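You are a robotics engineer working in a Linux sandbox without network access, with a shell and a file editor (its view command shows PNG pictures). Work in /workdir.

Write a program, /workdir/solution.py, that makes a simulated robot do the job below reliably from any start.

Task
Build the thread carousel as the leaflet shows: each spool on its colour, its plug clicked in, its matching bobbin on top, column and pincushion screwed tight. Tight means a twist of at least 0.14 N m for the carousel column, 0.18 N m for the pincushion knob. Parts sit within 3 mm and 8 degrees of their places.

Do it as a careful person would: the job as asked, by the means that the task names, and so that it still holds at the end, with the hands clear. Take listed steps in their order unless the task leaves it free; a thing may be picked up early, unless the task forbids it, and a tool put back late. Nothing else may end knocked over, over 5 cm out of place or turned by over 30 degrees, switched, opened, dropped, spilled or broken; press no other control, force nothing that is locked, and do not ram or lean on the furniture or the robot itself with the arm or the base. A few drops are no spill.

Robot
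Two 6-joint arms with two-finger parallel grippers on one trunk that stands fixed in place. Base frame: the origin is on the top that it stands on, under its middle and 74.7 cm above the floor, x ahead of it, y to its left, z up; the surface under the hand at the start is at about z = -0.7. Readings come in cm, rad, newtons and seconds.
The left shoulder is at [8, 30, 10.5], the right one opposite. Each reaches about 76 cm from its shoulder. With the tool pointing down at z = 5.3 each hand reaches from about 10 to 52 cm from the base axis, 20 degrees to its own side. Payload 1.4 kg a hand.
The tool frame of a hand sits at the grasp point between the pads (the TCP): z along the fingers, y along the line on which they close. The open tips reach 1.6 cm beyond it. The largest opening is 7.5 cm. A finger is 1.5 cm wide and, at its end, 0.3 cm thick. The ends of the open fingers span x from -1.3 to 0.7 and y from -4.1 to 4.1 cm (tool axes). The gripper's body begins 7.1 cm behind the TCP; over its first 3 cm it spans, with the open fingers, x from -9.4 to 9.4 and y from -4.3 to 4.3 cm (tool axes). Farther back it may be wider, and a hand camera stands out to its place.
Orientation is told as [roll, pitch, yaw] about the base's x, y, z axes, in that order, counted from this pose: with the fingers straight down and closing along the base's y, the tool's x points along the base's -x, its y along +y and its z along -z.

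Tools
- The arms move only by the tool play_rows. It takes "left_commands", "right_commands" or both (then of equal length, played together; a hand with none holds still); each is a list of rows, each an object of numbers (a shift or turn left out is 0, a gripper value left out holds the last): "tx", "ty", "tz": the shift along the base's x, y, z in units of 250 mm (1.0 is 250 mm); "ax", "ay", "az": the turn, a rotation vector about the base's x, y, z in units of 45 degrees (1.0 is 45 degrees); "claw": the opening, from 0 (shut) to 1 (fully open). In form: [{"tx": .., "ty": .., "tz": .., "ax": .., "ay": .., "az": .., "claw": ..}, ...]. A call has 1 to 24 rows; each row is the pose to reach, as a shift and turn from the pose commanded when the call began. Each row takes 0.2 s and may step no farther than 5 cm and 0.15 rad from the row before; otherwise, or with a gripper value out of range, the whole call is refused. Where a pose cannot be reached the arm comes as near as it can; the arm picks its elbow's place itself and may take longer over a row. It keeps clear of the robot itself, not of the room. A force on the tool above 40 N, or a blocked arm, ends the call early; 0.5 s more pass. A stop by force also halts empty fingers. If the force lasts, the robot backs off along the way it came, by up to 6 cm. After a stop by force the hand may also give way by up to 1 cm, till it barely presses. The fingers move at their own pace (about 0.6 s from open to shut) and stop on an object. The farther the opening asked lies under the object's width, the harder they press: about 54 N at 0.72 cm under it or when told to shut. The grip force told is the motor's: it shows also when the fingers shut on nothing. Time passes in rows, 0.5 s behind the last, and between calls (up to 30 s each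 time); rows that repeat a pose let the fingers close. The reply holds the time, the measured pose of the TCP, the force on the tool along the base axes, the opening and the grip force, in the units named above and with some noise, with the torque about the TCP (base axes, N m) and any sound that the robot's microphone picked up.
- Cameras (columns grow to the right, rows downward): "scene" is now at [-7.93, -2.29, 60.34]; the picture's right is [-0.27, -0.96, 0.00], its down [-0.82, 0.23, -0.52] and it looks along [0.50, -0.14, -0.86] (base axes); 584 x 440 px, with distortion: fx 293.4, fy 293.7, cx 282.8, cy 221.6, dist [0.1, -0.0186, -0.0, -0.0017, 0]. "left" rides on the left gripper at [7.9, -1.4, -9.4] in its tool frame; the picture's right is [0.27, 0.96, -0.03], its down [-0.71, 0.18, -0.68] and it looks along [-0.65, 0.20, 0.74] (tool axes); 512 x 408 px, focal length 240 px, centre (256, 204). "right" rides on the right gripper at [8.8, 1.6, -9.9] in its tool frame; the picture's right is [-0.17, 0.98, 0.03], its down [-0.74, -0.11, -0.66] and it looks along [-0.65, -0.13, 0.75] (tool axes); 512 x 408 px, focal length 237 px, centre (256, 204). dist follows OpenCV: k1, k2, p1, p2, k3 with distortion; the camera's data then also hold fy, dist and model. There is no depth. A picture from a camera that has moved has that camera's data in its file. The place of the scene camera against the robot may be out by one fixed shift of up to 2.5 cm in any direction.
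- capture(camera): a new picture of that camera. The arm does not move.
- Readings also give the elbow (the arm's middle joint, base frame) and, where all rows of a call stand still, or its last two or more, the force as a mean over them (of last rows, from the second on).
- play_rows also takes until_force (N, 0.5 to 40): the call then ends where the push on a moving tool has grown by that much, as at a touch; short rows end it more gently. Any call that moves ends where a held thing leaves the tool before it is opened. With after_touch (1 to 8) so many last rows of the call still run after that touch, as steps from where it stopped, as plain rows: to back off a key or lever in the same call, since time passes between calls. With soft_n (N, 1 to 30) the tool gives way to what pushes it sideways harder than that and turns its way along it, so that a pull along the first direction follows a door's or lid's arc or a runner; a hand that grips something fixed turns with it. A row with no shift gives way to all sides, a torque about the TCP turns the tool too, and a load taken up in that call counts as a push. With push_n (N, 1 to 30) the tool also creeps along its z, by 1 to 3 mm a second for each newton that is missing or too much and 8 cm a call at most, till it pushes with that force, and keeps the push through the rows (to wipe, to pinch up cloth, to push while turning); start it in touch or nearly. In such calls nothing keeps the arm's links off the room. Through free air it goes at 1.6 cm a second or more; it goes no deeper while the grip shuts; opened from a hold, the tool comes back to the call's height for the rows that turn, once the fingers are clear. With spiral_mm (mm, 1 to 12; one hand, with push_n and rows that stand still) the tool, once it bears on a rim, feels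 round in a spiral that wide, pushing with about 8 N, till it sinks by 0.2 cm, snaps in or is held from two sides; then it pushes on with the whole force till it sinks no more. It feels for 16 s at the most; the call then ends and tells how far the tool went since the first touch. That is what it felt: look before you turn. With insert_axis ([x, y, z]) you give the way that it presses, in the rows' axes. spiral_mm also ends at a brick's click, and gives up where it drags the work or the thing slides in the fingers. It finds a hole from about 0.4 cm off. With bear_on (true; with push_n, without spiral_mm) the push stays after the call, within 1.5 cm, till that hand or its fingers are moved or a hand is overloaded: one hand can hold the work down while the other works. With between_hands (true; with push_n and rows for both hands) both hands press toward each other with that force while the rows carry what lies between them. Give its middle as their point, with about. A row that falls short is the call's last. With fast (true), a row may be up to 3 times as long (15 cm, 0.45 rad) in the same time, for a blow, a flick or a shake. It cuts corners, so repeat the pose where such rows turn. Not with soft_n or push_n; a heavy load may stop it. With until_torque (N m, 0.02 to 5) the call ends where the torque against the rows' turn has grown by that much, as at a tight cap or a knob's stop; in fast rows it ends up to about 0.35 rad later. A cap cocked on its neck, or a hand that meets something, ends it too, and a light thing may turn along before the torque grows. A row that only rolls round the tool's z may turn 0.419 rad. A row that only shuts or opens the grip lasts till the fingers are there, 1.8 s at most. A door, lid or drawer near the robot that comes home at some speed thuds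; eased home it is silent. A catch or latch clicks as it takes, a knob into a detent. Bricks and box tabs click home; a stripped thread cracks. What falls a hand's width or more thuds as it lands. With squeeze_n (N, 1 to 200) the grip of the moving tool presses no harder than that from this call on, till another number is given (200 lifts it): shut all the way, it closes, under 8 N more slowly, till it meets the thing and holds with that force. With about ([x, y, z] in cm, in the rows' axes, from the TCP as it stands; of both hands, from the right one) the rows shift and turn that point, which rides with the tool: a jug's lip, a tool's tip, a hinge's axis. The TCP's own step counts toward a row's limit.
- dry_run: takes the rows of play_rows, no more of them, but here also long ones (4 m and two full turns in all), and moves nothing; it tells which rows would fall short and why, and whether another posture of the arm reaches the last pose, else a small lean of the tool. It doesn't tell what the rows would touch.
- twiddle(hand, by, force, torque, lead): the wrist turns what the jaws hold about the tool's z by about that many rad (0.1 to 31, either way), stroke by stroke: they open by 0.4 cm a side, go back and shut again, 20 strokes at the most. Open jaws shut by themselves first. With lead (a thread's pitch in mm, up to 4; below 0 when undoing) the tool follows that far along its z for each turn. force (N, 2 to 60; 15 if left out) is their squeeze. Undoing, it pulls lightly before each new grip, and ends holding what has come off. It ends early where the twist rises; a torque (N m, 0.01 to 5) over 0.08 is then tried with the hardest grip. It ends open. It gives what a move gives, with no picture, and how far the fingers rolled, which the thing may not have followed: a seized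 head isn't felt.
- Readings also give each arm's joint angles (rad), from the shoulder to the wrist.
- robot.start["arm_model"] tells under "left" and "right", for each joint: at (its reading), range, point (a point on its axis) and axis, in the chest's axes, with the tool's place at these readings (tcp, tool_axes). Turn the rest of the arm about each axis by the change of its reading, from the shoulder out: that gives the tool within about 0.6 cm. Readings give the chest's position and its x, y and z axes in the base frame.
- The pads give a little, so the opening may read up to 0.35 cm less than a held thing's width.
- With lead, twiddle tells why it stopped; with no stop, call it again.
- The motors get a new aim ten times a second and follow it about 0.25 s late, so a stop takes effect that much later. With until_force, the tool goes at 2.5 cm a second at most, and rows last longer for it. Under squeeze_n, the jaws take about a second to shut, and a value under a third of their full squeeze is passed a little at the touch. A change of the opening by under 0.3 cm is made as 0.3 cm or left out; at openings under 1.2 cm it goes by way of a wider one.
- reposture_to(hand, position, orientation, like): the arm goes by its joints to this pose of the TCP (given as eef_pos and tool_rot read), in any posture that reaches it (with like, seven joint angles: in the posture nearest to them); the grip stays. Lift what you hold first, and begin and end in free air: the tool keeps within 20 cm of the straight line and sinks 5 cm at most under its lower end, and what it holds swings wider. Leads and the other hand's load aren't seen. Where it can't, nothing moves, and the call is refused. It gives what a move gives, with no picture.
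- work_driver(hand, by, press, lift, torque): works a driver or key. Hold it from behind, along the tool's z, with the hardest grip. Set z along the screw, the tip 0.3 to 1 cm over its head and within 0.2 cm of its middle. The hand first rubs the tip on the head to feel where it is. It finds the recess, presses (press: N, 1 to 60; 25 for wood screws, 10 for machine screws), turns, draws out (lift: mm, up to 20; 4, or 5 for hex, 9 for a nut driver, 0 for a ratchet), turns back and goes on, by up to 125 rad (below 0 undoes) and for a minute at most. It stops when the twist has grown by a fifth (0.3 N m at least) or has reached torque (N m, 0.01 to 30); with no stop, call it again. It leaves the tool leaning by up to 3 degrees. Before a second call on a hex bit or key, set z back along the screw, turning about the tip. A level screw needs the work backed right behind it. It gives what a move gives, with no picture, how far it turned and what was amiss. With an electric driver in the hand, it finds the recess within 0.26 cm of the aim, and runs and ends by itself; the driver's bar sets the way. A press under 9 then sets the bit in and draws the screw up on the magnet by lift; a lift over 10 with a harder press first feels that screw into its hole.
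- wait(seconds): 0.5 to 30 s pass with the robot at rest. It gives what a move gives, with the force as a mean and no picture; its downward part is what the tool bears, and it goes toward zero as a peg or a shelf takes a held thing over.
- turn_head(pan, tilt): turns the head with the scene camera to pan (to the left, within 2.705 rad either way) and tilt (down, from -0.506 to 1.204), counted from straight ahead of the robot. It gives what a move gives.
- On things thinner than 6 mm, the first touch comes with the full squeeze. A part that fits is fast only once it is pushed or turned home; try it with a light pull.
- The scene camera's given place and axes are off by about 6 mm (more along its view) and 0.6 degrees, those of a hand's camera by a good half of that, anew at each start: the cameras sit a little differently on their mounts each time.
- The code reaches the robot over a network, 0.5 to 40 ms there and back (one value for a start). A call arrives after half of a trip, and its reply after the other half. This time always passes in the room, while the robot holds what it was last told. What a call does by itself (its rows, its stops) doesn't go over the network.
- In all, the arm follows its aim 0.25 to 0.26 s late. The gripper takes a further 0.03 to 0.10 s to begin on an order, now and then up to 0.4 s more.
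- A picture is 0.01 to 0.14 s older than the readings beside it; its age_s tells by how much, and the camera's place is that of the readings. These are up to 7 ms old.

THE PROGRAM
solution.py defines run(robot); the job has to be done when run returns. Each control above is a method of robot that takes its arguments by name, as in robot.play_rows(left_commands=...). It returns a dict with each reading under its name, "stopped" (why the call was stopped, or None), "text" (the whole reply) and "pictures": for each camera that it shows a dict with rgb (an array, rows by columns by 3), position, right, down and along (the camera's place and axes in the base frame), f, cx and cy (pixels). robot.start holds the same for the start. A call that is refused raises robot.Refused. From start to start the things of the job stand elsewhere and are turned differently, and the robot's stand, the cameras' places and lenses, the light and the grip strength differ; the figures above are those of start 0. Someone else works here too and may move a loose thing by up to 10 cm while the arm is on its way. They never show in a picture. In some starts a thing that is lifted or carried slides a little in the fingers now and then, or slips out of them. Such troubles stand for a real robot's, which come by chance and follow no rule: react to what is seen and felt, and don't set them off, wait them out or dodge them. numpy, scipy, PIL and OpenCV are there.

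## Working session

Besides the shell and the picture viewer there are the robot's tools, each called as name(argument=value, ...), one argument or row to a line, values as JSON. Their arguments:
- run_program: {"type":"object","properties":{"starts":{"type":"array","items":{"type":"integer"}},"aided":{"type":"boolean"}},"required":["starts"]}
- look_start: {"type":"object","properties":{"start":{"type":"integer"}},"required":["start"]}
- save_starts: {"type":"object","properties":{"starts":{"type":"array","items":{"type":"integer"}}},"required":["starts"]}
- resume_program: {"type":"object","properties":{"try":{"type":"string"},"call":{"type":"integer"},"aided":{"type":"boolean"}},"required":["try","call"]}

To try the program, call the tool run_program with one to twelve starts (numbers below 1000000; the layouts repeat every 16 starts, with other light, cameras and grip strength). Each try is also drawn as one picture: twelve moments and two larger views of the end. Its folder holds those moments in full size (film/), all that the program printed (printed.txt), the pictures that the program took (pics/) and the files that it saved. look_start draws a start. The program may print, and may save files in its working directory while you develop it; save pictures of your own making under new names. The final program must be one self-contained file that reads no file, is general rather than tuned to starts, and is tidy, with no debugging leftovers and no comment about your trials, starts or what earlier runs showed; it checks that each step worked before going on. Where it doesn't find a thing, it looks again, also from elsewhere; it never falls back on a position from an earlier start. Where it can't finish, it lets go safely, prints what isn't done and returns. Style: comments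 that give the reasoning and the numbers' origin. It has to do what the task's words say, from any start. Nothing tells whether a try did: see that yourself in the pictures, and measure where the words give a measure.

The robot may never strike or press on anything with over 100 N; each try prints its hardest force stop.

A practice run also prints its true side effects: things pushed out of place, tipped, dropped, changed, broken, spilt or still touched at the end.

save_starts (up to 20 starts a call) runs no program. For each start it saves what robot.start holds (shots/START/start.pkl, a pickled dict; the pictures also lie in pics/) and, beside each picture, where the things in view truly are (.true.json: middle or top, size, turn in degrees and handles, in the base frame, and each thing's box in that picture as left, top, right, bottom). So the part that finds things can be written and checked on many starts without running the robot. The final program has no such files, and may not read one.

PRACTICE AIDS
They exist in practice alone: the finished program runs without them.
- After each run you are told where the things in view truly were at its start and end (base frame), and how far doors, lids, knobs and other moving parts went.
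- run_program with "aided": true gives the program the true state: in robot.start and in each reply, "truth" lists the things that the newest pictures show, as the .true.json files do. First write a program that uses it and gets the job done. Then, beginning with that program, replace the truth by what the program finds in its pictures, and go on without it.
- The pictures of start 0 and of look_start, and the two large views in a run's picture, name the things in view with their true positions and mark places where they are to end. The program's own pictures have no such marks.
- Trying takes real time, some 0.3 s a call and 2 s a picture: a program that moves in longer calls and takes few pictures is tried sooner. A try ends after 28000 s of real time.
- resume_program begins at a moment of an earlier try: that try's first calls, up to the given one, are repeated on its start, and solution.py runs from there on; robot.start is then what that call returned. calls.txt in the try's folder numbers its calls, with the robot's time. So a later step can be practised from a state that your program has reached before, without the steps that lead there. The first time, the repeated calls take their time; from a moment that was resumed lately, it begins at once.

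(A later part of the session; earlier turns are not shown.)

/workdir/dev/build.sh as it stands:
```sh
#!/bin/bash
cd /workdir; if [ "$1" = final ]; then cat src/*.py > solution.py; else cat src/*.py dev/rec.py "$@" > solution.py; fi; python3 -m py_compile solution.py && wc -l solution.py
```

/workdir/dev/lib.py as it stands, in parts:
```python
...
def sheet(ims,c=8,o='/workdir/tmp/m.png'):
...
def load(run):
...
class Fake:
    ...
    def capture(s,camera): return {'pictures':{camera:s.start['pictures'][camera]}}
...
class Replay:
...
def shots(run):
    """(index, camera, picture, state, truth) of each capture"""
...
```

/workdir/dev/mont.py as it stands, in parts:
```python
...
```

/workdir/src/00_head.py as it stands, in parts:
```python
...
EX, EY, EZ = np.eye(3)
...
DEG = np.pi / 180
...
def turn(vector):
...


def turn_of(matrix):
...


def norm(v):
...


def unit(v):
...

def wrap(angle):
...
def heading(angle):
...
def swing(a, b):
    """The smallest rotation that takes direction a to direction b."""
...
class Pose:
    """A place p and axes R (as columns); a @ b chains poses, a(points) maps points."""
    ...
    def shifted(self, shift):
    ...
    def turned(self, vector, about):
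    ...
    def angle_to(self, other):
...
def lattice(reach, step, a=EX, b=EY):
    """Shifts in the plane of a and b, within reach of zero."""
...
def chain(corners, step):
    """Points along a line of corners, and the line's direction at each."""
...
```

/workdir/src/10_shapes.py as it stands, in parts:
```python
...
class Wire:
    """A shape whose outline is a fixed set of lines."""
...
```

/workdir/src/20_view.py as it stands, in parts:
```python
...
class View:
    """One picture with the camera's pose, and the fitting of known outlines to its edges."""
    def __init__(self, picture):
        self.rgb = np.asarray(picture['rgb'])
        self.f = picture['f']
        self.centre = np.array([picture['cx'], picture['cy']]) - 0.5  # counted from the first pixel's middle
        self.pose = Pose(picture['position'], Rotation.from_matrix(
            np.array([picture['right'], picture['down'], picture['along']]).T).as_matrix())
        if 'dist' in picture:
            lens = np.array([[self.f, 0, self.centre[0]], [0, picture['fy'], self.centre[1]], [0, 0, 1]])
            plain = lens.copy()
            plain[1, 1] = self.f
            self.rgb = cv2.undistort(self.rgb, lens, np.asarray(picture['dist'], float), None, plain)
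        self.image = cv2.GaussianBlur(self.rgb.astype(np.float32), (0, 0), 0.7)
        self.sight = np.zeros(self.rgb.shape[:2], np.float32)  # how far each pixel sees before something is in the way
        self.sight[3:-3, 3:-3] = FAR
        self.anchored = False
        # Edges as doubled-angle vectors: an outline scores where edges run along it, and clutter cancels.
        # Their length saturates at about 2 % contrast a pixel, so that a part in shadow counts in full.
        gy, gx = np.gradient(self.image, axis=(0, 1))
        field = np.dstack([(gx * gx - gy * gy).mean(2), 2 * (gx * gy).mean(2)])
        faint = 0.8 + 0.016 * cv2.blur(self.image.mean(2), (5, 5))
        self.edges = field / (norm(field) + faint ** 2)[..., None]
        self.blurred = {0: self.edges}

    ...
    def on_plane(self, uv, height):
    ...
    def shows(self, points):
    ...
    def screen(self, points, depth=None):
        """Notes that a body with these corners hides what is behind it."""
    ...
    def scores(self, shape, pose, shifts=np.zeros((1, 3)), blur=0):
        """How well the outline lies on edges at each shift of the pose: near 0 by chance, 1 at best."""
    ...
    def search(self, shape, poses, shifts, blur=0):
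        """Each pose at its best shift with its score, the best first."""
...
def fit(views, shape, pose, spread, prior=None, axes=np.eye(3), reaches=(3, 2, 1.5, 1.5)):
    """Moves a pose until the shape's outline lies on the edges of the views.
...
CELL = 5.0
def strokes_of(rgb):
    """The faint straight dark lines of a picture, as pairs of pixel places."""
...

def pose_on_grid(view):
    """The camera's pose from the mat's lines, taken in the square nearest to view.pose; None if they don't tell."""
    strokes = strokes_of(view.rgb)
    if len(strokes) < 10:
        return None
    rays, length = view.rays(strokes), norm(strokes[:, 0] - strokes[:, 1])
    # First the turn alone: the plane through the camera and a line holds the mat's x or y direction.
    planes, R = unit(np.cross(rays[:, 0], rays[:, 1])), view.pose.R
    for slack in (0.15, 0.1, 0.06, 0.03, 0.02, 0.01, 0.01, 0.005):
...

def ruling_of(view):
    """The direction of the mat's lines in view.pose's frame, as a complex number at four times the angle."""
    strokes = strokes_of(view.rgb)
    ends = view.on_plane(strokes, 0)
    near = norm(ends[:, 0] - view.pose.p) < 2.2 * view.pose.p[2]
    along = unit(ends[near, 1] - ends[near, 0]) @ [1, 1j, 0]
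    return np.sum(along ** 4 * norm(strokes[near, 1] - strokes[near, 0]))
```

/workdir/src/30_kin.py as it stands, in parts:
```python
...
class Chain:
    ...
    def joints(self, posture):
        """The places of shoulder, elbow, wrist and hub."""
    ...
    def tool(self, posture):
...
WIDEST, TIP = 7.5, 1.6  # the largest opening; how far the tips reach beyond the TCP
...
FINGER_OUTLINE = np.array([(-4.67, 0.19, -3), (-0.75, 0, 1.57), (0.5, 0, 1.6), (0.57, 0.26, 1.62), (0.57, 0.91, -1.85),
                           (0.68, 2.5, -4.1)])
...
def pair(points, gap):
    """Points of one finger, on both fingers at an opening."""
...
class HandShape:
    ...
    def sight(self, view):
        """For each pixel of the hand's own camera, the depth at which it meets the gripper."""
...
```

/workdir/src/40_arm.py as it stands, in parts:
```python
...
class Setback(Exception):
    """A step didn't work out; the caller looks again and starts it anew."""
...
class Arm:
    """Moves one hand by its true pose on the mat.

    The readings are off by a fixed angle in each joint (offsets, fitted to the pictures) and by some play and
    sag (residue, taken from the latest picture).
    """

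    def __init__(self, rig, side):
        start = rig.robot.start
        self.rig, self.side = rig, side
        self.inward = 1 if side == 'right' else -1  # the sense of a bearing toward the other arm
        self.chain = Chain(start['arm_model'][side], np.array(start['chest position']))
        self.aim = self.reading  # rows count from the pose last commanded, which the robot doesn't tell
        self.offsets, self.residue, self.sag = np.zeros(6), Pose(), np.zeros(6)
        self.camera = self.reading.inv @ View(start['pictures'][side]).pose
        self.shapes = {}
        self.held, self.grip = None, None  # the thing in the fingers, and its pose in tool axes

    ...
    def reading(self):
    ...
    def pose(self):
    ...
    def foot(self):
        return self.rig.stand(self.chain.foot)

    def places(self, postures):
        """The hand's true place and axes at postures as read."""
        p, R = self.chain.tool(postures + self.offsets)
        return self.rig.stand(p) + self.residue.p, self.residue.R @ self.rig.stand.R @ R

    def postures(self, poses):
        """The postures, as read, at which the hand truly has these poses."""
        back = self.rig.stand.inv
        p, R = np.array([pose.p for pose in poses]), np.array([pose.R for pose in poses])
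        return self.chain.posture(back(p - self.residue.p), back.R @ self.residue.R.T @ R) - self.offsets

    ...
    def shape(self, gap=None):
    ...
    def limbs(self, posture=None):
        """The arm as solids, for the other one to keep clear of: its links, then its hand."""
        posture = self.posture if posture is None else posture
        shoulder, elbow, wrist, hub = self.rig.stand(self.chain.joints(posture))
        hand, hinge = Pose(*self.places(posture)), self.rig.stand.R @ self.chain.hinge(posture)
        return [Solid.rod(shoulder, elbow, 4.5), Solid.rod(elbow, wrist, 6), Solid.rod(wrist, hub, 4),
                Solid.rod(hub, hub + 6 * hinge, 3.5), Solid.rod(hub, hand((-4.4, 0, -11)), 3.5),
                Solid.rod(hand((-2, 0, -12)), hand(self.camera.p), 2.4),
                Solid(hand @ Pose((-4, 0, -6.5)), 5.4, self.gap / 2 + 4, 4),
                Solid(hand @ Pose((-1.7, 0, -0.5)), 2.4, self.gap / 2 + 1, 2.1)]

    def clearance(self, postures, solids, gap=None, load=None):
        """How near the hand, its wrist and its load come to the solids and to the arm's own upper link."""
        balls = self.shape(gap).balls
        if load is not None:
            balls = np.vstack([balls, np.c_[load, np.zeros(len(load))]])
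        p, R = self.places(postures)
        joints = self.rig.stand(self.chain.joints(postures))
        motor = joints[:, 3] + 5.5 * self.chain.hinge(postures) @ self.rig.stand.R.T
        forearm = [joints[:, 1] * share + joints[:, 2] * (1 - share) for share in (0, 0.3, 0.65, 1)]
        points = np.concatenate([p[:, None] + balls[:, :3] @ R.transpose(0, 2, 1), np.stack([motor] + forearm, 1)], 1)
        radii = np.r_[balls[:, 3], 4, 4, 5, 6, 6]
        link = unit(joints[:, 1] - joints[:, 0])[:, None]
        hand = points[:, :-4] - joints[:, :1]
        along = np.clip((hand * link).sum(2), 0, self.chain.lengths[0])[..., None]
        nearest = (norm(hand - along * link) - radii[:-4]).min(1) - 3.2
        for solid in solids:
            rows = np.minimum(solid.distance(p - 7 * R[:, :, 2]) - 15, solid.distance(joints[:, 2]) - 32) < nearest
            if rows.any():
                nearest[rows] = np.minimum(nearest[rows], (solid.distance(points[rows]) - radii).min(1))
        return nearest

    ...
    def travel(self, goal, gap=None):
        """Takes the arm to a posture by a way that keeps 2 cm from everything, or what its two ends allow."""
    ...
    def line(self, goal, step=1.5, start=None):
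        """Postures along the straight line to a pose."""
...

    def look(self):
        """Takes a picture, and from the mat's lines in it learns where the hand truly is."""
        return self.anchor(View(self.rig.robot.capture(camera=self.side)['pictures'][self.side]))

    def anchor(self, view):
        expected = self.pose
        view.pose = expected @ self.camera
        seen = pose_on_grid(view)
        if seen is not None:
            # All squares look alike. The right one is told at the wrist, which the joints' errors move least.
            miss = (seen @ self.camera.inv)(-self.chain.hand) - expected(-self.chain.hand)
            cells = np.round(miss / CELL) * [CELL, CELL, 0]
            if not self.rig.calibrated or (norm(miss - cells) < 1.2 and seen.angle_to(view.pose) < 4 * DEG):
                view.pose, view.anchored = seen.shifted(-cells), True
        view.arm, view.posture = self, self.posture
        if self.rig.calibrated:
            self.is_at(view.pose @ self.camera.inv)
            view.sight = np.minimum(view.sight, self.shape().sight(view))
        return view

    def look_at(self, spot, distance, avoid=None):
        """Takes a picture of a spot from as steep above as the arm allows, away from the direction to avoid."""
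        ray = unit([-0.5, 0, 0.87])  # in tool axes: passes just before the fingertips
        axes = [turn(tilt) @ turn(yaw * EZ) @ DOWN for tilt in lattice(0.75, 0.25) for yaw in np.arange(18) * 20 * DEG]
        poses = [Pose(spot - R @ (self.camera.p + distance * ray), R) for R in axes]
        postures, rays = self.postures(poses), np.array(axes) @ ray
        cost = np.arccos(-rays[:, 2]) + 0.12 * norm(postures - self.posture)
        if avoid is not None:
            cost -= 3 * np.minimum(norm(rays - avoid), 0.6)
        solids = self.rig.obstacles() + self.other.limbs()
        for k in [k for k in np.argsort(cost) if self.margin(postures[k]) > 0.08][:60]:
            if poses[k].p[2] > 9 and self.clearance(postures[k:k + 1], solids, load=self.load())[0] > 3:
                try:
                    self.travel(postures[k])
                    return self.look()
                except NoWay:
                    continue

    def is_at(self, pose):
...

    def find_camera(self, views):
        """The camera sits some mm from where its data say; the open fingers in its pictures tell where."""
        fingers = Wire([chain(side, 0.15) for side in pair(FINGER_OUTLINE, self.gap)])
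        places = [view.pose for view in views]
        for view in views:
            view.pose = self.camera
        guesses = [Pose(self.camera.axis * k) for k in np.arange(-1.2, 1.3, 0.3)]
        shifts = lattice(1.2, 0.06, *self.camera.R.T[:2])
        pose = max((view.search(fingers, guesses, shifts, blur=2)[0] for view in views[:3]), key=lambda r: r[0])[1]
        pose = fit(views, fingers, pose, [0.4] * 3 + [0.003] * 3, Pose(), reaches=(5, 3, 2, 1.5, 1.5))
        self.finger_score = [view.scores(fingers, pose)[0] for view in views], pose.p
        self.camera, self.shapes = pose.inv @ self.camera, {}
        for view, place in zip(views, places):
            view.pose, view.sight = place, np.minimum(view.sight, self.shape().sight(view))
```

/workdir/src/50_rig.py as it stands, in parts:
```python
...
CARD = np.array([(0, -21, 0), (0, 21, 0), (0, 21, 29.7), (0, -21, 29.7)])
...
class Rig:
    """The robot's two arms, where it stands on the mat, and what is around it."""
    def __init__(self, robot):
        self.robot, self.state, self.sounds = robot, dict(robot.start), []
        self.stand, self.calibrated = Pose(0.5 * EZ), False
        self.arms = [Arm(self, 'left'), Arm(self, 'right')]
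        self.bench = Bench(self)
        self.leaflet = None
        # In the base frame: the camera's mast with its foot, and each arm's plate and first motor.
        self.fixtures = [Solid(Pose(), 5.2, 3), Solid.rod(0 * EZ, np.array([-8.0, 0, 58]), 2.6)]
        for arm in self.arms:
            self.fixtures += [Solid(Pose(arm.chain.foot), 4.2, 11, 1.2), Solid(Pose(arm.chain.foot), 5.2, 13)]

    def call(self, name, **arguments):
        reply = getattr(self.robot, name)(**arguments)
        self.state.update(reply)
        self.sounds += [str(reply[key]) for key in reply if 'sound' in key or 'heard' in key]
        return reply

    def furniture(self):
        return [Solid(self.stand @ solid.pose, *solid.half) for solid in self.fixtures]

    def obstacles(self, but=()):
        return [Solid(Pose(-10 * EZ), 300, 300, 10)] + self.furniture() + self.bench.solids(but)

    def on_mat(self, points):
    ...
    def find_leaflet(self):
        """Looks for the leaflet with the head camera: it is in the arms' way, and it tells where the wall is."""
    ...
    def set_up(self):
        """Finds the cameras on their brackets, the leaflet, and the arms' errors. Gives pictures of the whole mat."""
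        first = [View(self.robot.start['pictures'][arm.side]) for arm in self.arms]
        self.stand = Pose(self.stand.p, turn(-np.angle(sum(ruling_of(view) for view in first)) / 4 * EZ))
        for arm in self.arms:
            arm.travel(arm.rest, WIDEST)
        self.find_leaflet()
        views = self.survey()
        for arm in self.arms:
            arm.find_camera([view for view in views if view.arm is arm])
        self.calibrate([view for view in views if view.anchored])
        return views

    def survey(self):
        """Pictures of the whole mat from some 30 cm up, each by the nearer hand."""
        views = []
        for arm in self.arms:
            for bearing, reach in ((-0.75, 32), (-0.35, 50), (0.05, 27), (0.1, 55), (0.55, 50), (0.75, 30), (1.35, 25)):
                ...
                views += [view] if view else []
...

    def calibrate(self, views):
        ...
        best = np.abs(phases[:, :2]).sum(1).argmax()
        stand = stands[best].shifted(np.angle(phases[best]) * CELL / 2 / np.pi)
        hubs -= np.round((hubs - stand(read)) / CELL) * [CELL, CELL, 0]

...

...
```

```bash
cd /workdir && cat > dev/t3.py <<'E'
exec(open('/workdir/dev/lib.py').read())
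for run in ('runs/008_start112','runs/008_start103'):
    out,cams,sp,sR=pickle.load(open(run+'/out.pkl','rb')); r=Rig(Replay(run)); stand=Pose(sp,sR)
    for a,c in zip(r.arms,cams):
        cam=Pose(*c); D=[(q,Pose(p,R)@cam.inv,lag) for s,q,p,R,lag in out if s==a.side]
        def model(x,q,lag):
            J=a.chain.joints(q); rad=(J-a.chain.foot)@heading(q[0]); p,R=a.chain.tool(q); hc=p+R@[-3,0,-8]; hr=(hc-a.chain.foot)@heading(q[0])
            t4=(hr-rad[2]+.5*(rad[3]-rad[2]))/15; t3=(hr+rad[3]*.5+rad[2]-2.5*rad[1])/60; t2=(hr+rad[3]*.5+rad[2]+1.5*rad[1]-4*rad[0])/100; t5=(hc-a.chain.foot)@heading(q[0]+np.pi/2)/10
            d=x[:6]+np.r_[0,x[12]*t2,x[13]*t3,x[14]*t4,x[15]*t5,0]
            return stand@Pose(a.chain.foot+x[6:9]*10,turn(x[9:12]))@Pose(-a.chain.foot)@Pose(*a.chain.tool(q+d+x[22:28]*(q-a.rest)))@cam@Pose(x[19:22]*10,turn(x[16:19]))@cam.inv
        S0=np.r_[[.02]*3,[.05]*3,[.05]*3,[1e-5]*3,[1e-5]*4,[1e-5]*12]
        for name,idx,v in (('base',[],0),('+tilt',[9,10],.02),('+sag',[12,13,14,15],.02),('+eye',[16,17,18,19,20,21],.01),('+gain',list(range(22,28)),.01)):
            S0[idx]=v
            def f(x):
                o=[x/S0]
                for q,H,lag in D:
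                    m=model(x,q,lag); o.append(np.r_[(m.p-H.p)/.1,turn_of(m.R@H.R.T)/.005])
                return np.concatenate(o)
            x=least_squares(f,np.zeros(28),x_scale=S0,max_nfev=6).x; m=f(x)[28:].reshape(-1,6)
            print(a.side,name,(np.sqrt((m**2).mean(0))*[1,1,1,.286,.286,.286]),'max mm',norm(m[:,:3]).max().round(1), x[idx]/DEG if idx else '')
        print('   off',x[:6]/DEG,'mount',x[6:9]*10,x[9:11]/DEG)
E
python3 dev/t3.py
```

```text
left base [0.91 1.21 1.3  0.43 0.28 0.22] max mm 3.6 
left +tilt [0.85 1.12 0.54 0.25 0.24 0.16] max mm 3.0 [ 0.01 -1.21]
left +sag [0.49 0.81 0.43 0.2  0.21 0.16] max mm 2.5 [ 0.35  0.03  0.71 -0.67]
left +eye [0.37 0.73 0.42 0.11 0.11 0.15] max mm 2.5 [ 0.26  0.06  0.1   0.01  0.57 -0.56]
left +gain [0.36 0.66 0.39 0.11 0.11 0.13] max mm 2.4 [-0.3   0.07  0.01 -0.11 -0.18  0.01]
   off [-1.66  0.59  0.4  -0.11  0.19  1.5 ] mount [ 0.7  -0.4  -0.46] [-0.09 -1.39]
right base [2.48 3.03 2.39 1.24 1.03 0.36] max mm 18.7 
right +tilt [2.49 2.83 1.3  0.99 0.92 0.42] max mm 18.2 [-0.37 -1.65]
right +sag [2.29 2.87 1.31 0.94 0.94 0.43] max mm 17.7 [ 0.14  0.    0.51 -0.68]
right +eye [2.32 2.73 1.33 0.92 0.93 0.44] max mm 17.6 [-0.05  0.02 -0.42  0.11 -0.46 -0.19]
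right +gain [2.25 2.63 1.28 0.88 0.91 0.43] max mm 16.6 [ 0.28  1.83 -0.16 -0.45  0.73 -0.33]
   off [-1.31  0.68 -0.08  4.44 -1.53 -3.75] mount [ 0.81  0.08 -1.04] [-0.33 -1.75]
left base [1.02 1.04 0.63 0.29 0.31 0.2 ] max mm 3.0 
left +tilt [0.99 1.03 0.57 0.25 0.27 0.19] max mm 2.9 [-0.09 -0.51]
left +sag [0.59 0.81 0.34 0.14 0.2  0.19] max mm 2.2 [ 0.44  0.09  0.75 -0.69]
left +eye [0.41 0.65 0.32 0.07 0.09 0.16] max mm 2.0 [-0.07  0.19  0.19 -0.05  0.06 -0.68]
left +gain [0.38 0.65 0.3  0.07 0.09 0.13] max mm 2.2 [-0.15  0.05 -0.04 -0.09 -0.35 -0.05]
   off [-1.26 -0.02  0.2   2.52 -0.67 -1.89] mount [0.41 0.2  0.3 ] [-0.19 -0.77]
right base [1.19 1.19 1.42 0.35 0.24 0.19] max mm 5.8 
right +tilt [1.09 1.1  0.8  0.22 0.18 0.18] max mm 4.7 [-0.27 -0.62]
right +sag [0.97 0.96 0.75 0.15 0.11 0.19] max mm 4.4 [ 0.29  0.02  0.74 -0.38]
right +eye [0.94 0.8  0.68 0.14 0.12 0.18] max mm 4.4 [ 0.07 -0.05  0.02 -0.01  0.03 -0.55]
right +gain [0.91 0.78 0.65 0.15 0.11 0.15] max mm 4.2 [-0.09 -0.02 -0.11  0.09 -0.35 -0.09]
   off [-0.99  0.19 -0.03  5.52 -0.29  2.5 ] mount [ 0.4  -0.4  -0.06] [-0.25 -0.77]
```

```bash
cd /workdir && cat > dev/t4.py <<'E'
exec(open('/workdir/dev/lib.py').read())
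ims=[]
for run in ('runs/008_start112','runs/008_start103'):
    out,cams,sp,sR=pickle.load(open(run+'/out.pkl','rb')); r=Rig(Replay(run)); stand=Pose(sp,sR); _,S=shots(run)
    for a,c in zip(r.arms,cams):
        cam=Pose(*c); D=[(q,Pose(p,R)@cam.inv,lag) for s,q,p,R,lag in out if s==a.side]
        model=lambda x,q: stand@Pose(a.chain.foot+x[6:9]*10,turn(x[9:12]))@Pose(-a.chain.foot)@Pose(*a.chain.tool(q+x[:6]))
        def f(x):
            o=[x/.05]
            for q,H,lag in D:
                m=model(x,q); o.append(np.r_[(m.p-H.p)/.1,turn_of(m.R@H.R.T)/.005])
            return np.concatenate(o)
        x=least_squares(f,np.zeros(12),max_nfev=16,loss='cauchy',f_scale=2).x; m=f(x)[12:].reshape(-1,6)
        cases=[]
        for i,c,pic,st,_ in S:
            if c!=a.side: continue
            r.state=st; q=a.posture; k=[j for j,d in enumerate(D) if norm(d[0]-q)<1e-6]
            M=model(x,q)@cam; cases.append((pic,M.p,M.R))
            if not k or norm(m[k[0]])>4:
                print(run,i,c,q,k and m[k[0]]); v=View(pic); im=v.rgb[...,::-1].copy()
                for s in strokes_of(v.rgb): cv2.line(im,*[tuple(np.round(e).astype(int)) for e in s],(0,0,255))
                cv2.putText(im,str(i),(3,14),0,.5,(0,255,255)); ims.append(im)
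        pickle.dump(cases,open(f'tmp/grid_{run[-3:]}_{a.side}.pkl','wb'))
sheet(ims,4)
E
python3 dev/t4.py
```

```text
runs/008_start112 29 right [-0.06 -0.99  0.71  0.08 -0.52 -1.32] [  8.95  16.7    5.43 -11.31  19.29   7.45]
runs/008_start112 35 right [ 0.23 -1.51  1.64 -0.82 -0.29 -1.79] [ 14.56  11.61  -6.57 -21.22  10.97   3.57]
runs/008_start112 208 right [ 0.35 -1.04  0.87 -0.09  0.48 -0.65] []
runs/008_start112 218 right [ 0.27 -1.84  1.77 -0.55 -0.32  0.86] []
runs/008_start103 84 left [-0.65 -1.45  1.54 -0.48 -0.7   0.07] []
runs/008_start103 42 right [ 0.46 -0.86  0.61 -0.02 -0.66 -1.7 ] [ 3.74 -3.1   0.88  0.03 -0.61 -0.96]
runs/008_start103 212 right [ 1.36 -1.53  1.5  -0.21 -0.55 -0.08] [-2.01  0.22  3.88 -1.97 -1.45  0.07]
runs/008_start103 254 right [ 0.26 -1.86  1.78 -0.64 -0.27  0.61] []
```

View /workdir/tmp/m.png

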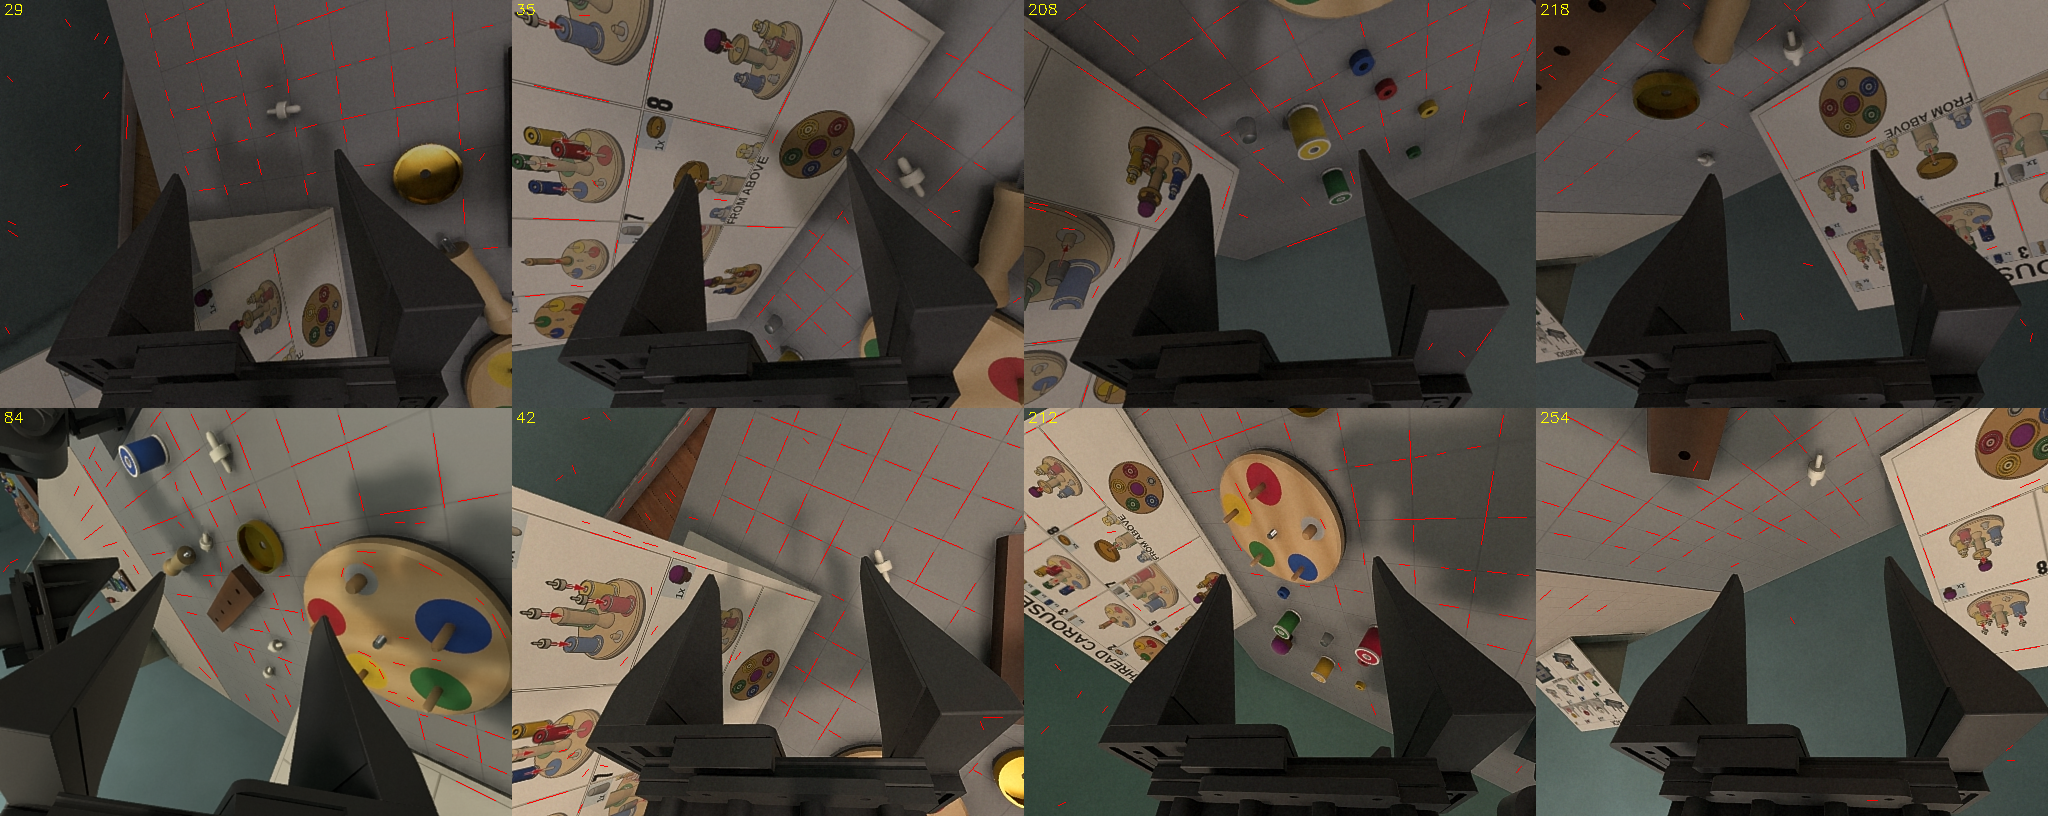

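```bash
cd /workdir && cat > dev/t5.py <<'E'
exec(open('/workdir/dev/lib.py').read())
run='runs/008_start112'; r=Rig(Replay(run)); a=r.arms[1]; st0,S=shots(run); _,calls=load(run)
C=pickle.load(open('tmp/grid_112_right.pkl','rb'))
for (i,c,pic,st,_),(pic2,p,R) in list(zip([s for s in S if s[1]=='right'],C))[:8]:
    r.state=st; v=View(pic); m=a.reading@a.camera
    print(i,pic.get('age_s'),v.pose.p-m.p,round(v.pose.angle_to(m)/DEG,2),st['right_ft_force'],st['right_moment'],end=' ')
    v.pose=Pose(p,R); g=pose_on_grid(v); print(p,g.p-p,turn_of(g.R@R.T)/DEG)
E
python3 dev/t5.py; python3 dev/mont.py runs/007_start96/pics/179_right.png runs/007_start96/pics/182_right.png runs/007_start96/pics/188_right.png runs/008_start112/pics/029_right.png -s .7 -c 4
```

```text
26 0.039 [-0.02 -0.01 -0.02] 0.08 [-2.1, 1.2, -2.3] [0.1, -0.09, -0.12] [ 37.83 -43.16  33.98] [ 0.01  0.04 -0.09] [ 0.47 -0.24  0.18]
29 0.051 [ 0.03 -0.04 -0.  ] 0.07 [-10.5, -1.7, -4.7] [0.08, -0.12, 0.04] Traceback (most recent call last):
  File "/workdir/dev/t5.py", line 7, in <module>
    v.pose=Pose(p,R); g=pose_on_grid(v); print(p,g.p-p,turn_of(g.R@R.T)/DEG)
                                                 ^^^
AttributeError: 'NoneType' object has no attribute 'p'
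[ WARN:0@0.013] global loadsave.cpp:275 findDecoder imread_('runs/007_start96/pics/179_right.png'): can't open/read file: check file path/integrity
Traceback (most recent call last):
  File "/workdir/dev/mont.py", line 11, in <module>
    im=cv2.resize(im,None,fx=a.s,fy=a.s,interpolation=cv2.INTER_CUBIC if a.s>=1 else cv2.INTER_AREA)
cv2.error: OpenCV(4.12.0) /io/opencv/modules/imgproc/src/resize.cpp:4208: error: (-215:Assertion failed) !ssize.empty() in function 'resize'
```

View /workdir/tmp/m.png

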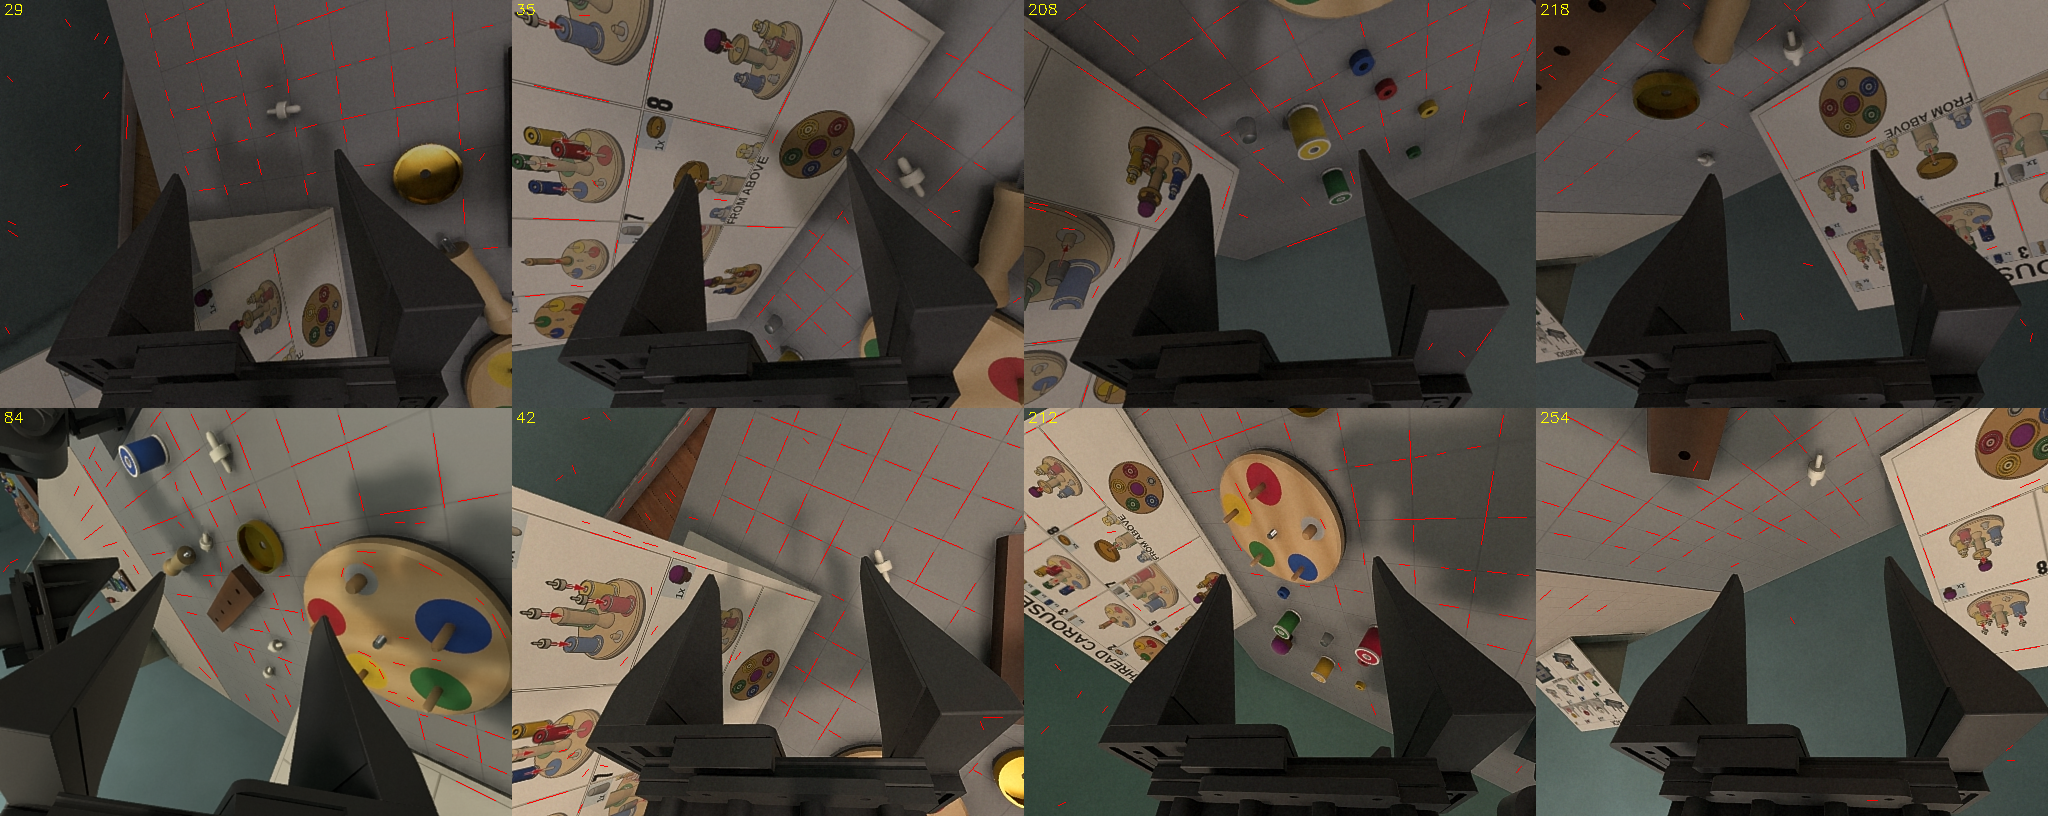

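```bash
cd /workdir && python3 - <<'E'
p='/workdir/src/20_view.py'; s=open(p).read()
a=s.index('def pose_on_grid'); b=s.index('def ruling_of')
s=s[:a]+'''def pose_on_grid(view, strokes, shift, tilt):
    """The camera's pose from strokes of the mat's lines; None if they don't tell.

    view.pose is taken to be right to about the given shift (cm) and tilt (rad); of all squares the nearest is taken.
    """
    if len(strokes) < 8:
        return None
    rays, length = view.rays(strokes), norm(strokes[:, 0] - strokes[:, 1])
    # First the turn alone: the plane through the camera and a line holds the mat's x or y direction.
    planes, R = unit(np.cross(rays[:, 0], rays[:, 1])), view.pose.R
    for slack in np.geomspace(2.5 * tilt, 0.005, 8):
        normal = planes @ R.T
        along = (np.abs(normal[:, 1]) < np.abs(normal[:, 0])).astype(int)
        miss, J = normal[np.arange(len(along)), along], np.cross(normal, np.eye(3)[along])
        sigma = np.hypot(slack, 0.3 / length)
        weight = length / 10 / (sigma + miss ** 2 / sigma) ** 2
        R = turn(np.linalg.solve(J.T @ (J * weight[:, None]) + np.eye(3) / tilt ** 2,
                                 turn_of(view.pose.R @ R.T) / tilt ** 2 - J.T @ (miss * weight))) @ R
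    middle = rays.mean(1) @ R.T
    keep = (np.abs(miss) < 2.5 * sigma) & (middle[:, 2] < -0.2)
    rays, length, middle, across = rays[keep], length[keep], middle[keep], 1 - along[keep]
    if min(np.sum(across == 0), np.sum(across == 1)) < 2:
        return None
    # Then the height at which the lines are 5 cm apart, and their phase.
    slant = -middle[np.arange(len(across)), across] / middle[:, 2]
    heights = view.pose.p[2] + np.arange(-2.5 * shift, 2.5 * shift, 0.03)
    waves = np.exp(2j * np.pi / CELL * np.outer(heights, slant)) * length
    phases = np.array([waves[:, across == k].sum(1) for k in (0, 1)])
    best = np.abs(phases).sum(0).argmax()
    near = view.pose.p[:2]
    p = np.r_[near + wrap(-np.angle(phases[:, best]) - 2 * np.pi * near / CELL) * CELL / 2 / np.pi, heights[best]]
    line = np.round((p[across] + slant * p[2]) / CELL) * CELL

    def misses(x):  # in units of a quarter pixel, which is what a stroke of 20 pixels is good for
        eye = p + x[:3]
        plane = (np.eye(3)[across] * eye[2] + np.outer(line - eye[across], EZ)) @ turn(x[3:]) @ R
        scale = 4 * view.f / norm(plane[:, :2]) * np.sqrt(length / 20)
        return np.einsum('ijk,ik->ij', rays, plane) * scale[:, None]

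    def costs(x):
        miss = misses(x).ravel()
        return np.r_[1.2 * np.sign(miss) * np.sqrt(np.log1p((miss / 1.2) ** 2)),
                     (p + x[:3] - view.pose.p) / shift, turn_of(turn(x[3:]) @ R @ view.pose.R.T) / tilt]

    x = least_squares(costs, np.zeros(6), max_nfev=15).x
    good = np.abs(misses(x)).max(1) < 2.8
    if good.sum() < max(7, 0.45 * len(good)) or norm(costs(x)[-6:]) > 5:
        return None
    return Pose(p + x[:3], turn(x[3:]) @ R)


'''+s[b:]
open(p,'w').write(s)

p='/workdir/src/40_arm.py'; s=open(p).read()
a=s.index('    def look(self):'); b=s.index('    def look_at(')
s=s[:a]+'''    def look(self):
        """Takes a picture, and from the mat's lines in it learns where the hand truly is."""
        view = View(self.rig.robot.capture(camera=self.side)['pictures'][self.side])
        view.arm, view.posture, view.pose = self, self.posture, self.pose @ self.camera
        self.anchor(view)
        if view.anchored and self.records:
            hand = view.pose @ self.camera.inv
            if len(self.records) < 30 and min(norm(view.posture - posture) for posture, _ in self.records) > 0.4:
                self.records.append((view.posture, hand))
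                self.calibrate()
            self.is_at(hand)
        return view

    def anchor(self, view):
        view.sight = np.minimum(view.sight, self.shape().sight(view))
        view.screen(self.rig.stand(self.rig.leaflet(CARD)), 0.1)
        strokes = strokes_of(view.rgb)
        places = view.on_plane(strokes.mean(1), 0)
        strokes = strokes[view.shows(places) & self.rig.on_mat(places)] if len(strokes) else strokes
        seen = pose_on_grid(view, strokes, *((0.3, 0.01) if self.records else (1.5, 0.07)))
        view.pose, view.anchored = seen or view.pose, seen is not None

    def calibrate(self):
        """Fits the arm's mount and its joints' offsets to the records; what is left is about 1 mm and 0.3 degrees."""
        postures, hands = zip(*self.records)
        seen_p, seen_R = np.array([hand.p for hand in hands]), np.array([hand.R for hand in hands])
        self.residue = Pose()

        def misses(x):
            self.mount = self.rig.stand.turned(x[3:6] * DEG, self.rig.stand(self.chain.foot)).shifted(x[:3])
            self.offsets = x[6:] * [0.1, 0.5, 0.5, 3, 3, 3] * DEG
            p, R = self.places(np.array(postures))
            return np.r_[x, (p - seen_p).ravel() / 0.12, turn_of(R @ seen_R.transpose(0, 2, 1)).ravel() / 0.005]

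        self.misses = misses(least_squares(misses, np.zeros(12), loss='soft_l1', f_scale=2, max_nfev=12).x)

'''+s[b:]
s=s.replace("""        self.offsets, self.residue, self.sag = np.zeros(6), Pose(), np.zeros(6)
""","""        self.mount, self.offsets, self.residue, self.sag = rig.stand, np.zeros(6), Pose(), np.zeros(6)
        self.records = []  # postures as read, each with the hand's pose as seen
""")
s=s.replace("return self.rig.stand(self.chain.foot)\n","return self.mount(self.chain.foot)\n")
s=s.replace("self.rig.stand(p) + self.residue.p, self.residue.R @ self.rig.stand.R @ R","self.mount(p) + self.residue.p, self.residue.R @ self.mount.R @ R")
s=s.replace("back = self.rig.stand.inv","back = self.mount.inv").replace("self.rig.stand(self.chain.joints","self.mount(self.chain.joints").replace("self.rig.stand.R @ self.chain.hinge","self.mount.R @ self.chain.hinge").replace("@ self.rig.stand.R.T","@ self.mount.R.T")
s=s.replace("""The readings are off by a fixed angle in each joint (offsets, fitted to the pictures) and by some play and
    sag (residue, taken from the latest picture).""","""The readings are off by how the arm is mounted and by a fixed angle in each joint (mount and offsets, fitted to
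    the pictures), and by some play and sag (residue, taken from the latest picture).""")
a=s.index('    def find_camera(')
s=s[:a]+'''    def find_camera(self, pictures):
        """The camera sits some mm from where its data say; the open fingers in its pictures tell where."""
        fingers = Wire([chain(side, 0.15) for side in pair(FINGER_OUTLINE, self.gap)])
        views = [View(picture) for picture in pictures]
        for view in views:
            view.pose = self.camera
        guesses = [Pose(self.camera.axis * k) for k in np.arange(-1.2, 1.3, 0.3)]
        shifts = lattice(1.2, 0.06, *self.camera.R.T[:2])
        pose = max((view.search(fingers, guesses, shifts, blur=2)[0] for view in views[:3]), key=lambda r: r[0])[1]
        pose = fit(views, fingers, pose, [0.4] * 3 + [0.003] * 3, Pose(), reaches=(5, 3, 2, 1.5, 1.5))
        self.finger_score = [view.scores(fingers, pose)[0] for view in views], pose.p
        self.camera, self.shapes = pose.inv @ self.camera, {}
'''
open(p,'w').write(s)

p='/workdir/src/20_view.py'; s=open(p).read()
s=s.replace("        self.rgb = np.asarray(picture['rgb'])\n","        self.picture, self.rgb = picture, np.asarray(picture['rgb'])\n")
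open(p,'w').write(s)

p='/workdir/src/50_rig.py'; s=open(p).read()
s=s.replace("""        self.stand, self.calibrated = Pose(0.5 * EZ), False
""","""        ruling = sum(ruling_of(View(robot.start['pictures'][side])) for side in ('left', 'right'))
        self.stand = Pose(0.5 * EZ, turn(-np.angle(ruling) / 4 * EZ))  # the robot's base frame on the mat
""")
a=s.index("        first = [View("); b=s.index("    def survey(")
s=s[:a]+'''        for arm in self.arms:
            arm.travel(arm.rest, WIDEST)
        self.find_leaflet()
        rough = self.survey()
        for arm in self.arms:
            arm.find_camera([view.picture for view in rough if view.arm is arm])
        self.calibrate([view for view in rough if view.anchored])
        views = [View(view.picture) for view in rough]
        for view, old in zip(views, rough):
            view.arm, view.pose = old.arm, Pose(*old.arm.places(old.posture)) @ old.arm.camera
            view.arm.anchor(view)
        return views

'''+s[b:]
a=s.index("        stand = stands[best].shifted")
s=s[:a]+'''        self.stand = stands[best].shifted(np.angle(phases[best]) * CELL / 2 / np.pi)
        for view, hand, squares in zip(views, hands, np.round((hubs - self.stand(read)) / CELL)):
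            view.arm.records.append((view.posture, hand.shifted(-squares * [CELL, CELL, 0])))
        for arm in self.arms:
            if len(arm.records) < 3:
                raise Setback(f'the {arm.side} camera does not make out the mat')
            arm.calibrate()
        left, right = (arm.foot for arm in self.arms)
        self.stand = Pose((left + right) / 2, swing(EY, unit((left - right) * [1, 1, 0])))
'''
open(p,'w').write(s)
E
cat > dev/x_survey.py <<'E'
def experiment(robot):
    rig=Rig(robot); views=rig.set_up()
    print(''.join('A' if v.anchored else '-' for v in views), rig.stand(rig.leaflet.p), [(np.min(a.finger_score[0]).round(2).item(), np.abs(a.misses).max().round(1).item()) for a in rig.arms])
    pickle.dump(([(v.arm.side,v.picture,v.pose.p,v.pose.R,v.sight) for v in views],[(P.p,P.R) for P in (rig.stand,rig.leaflet,rig.desk)],[(a.mount.p,a.mount.R,a.offsets,a.camera.p,a.camera.R) for a in rig.arms]),open('out.pkl','wb'))
E
dev/build.sh dev/x_survey.py
```

```text
1076 solution.py
```

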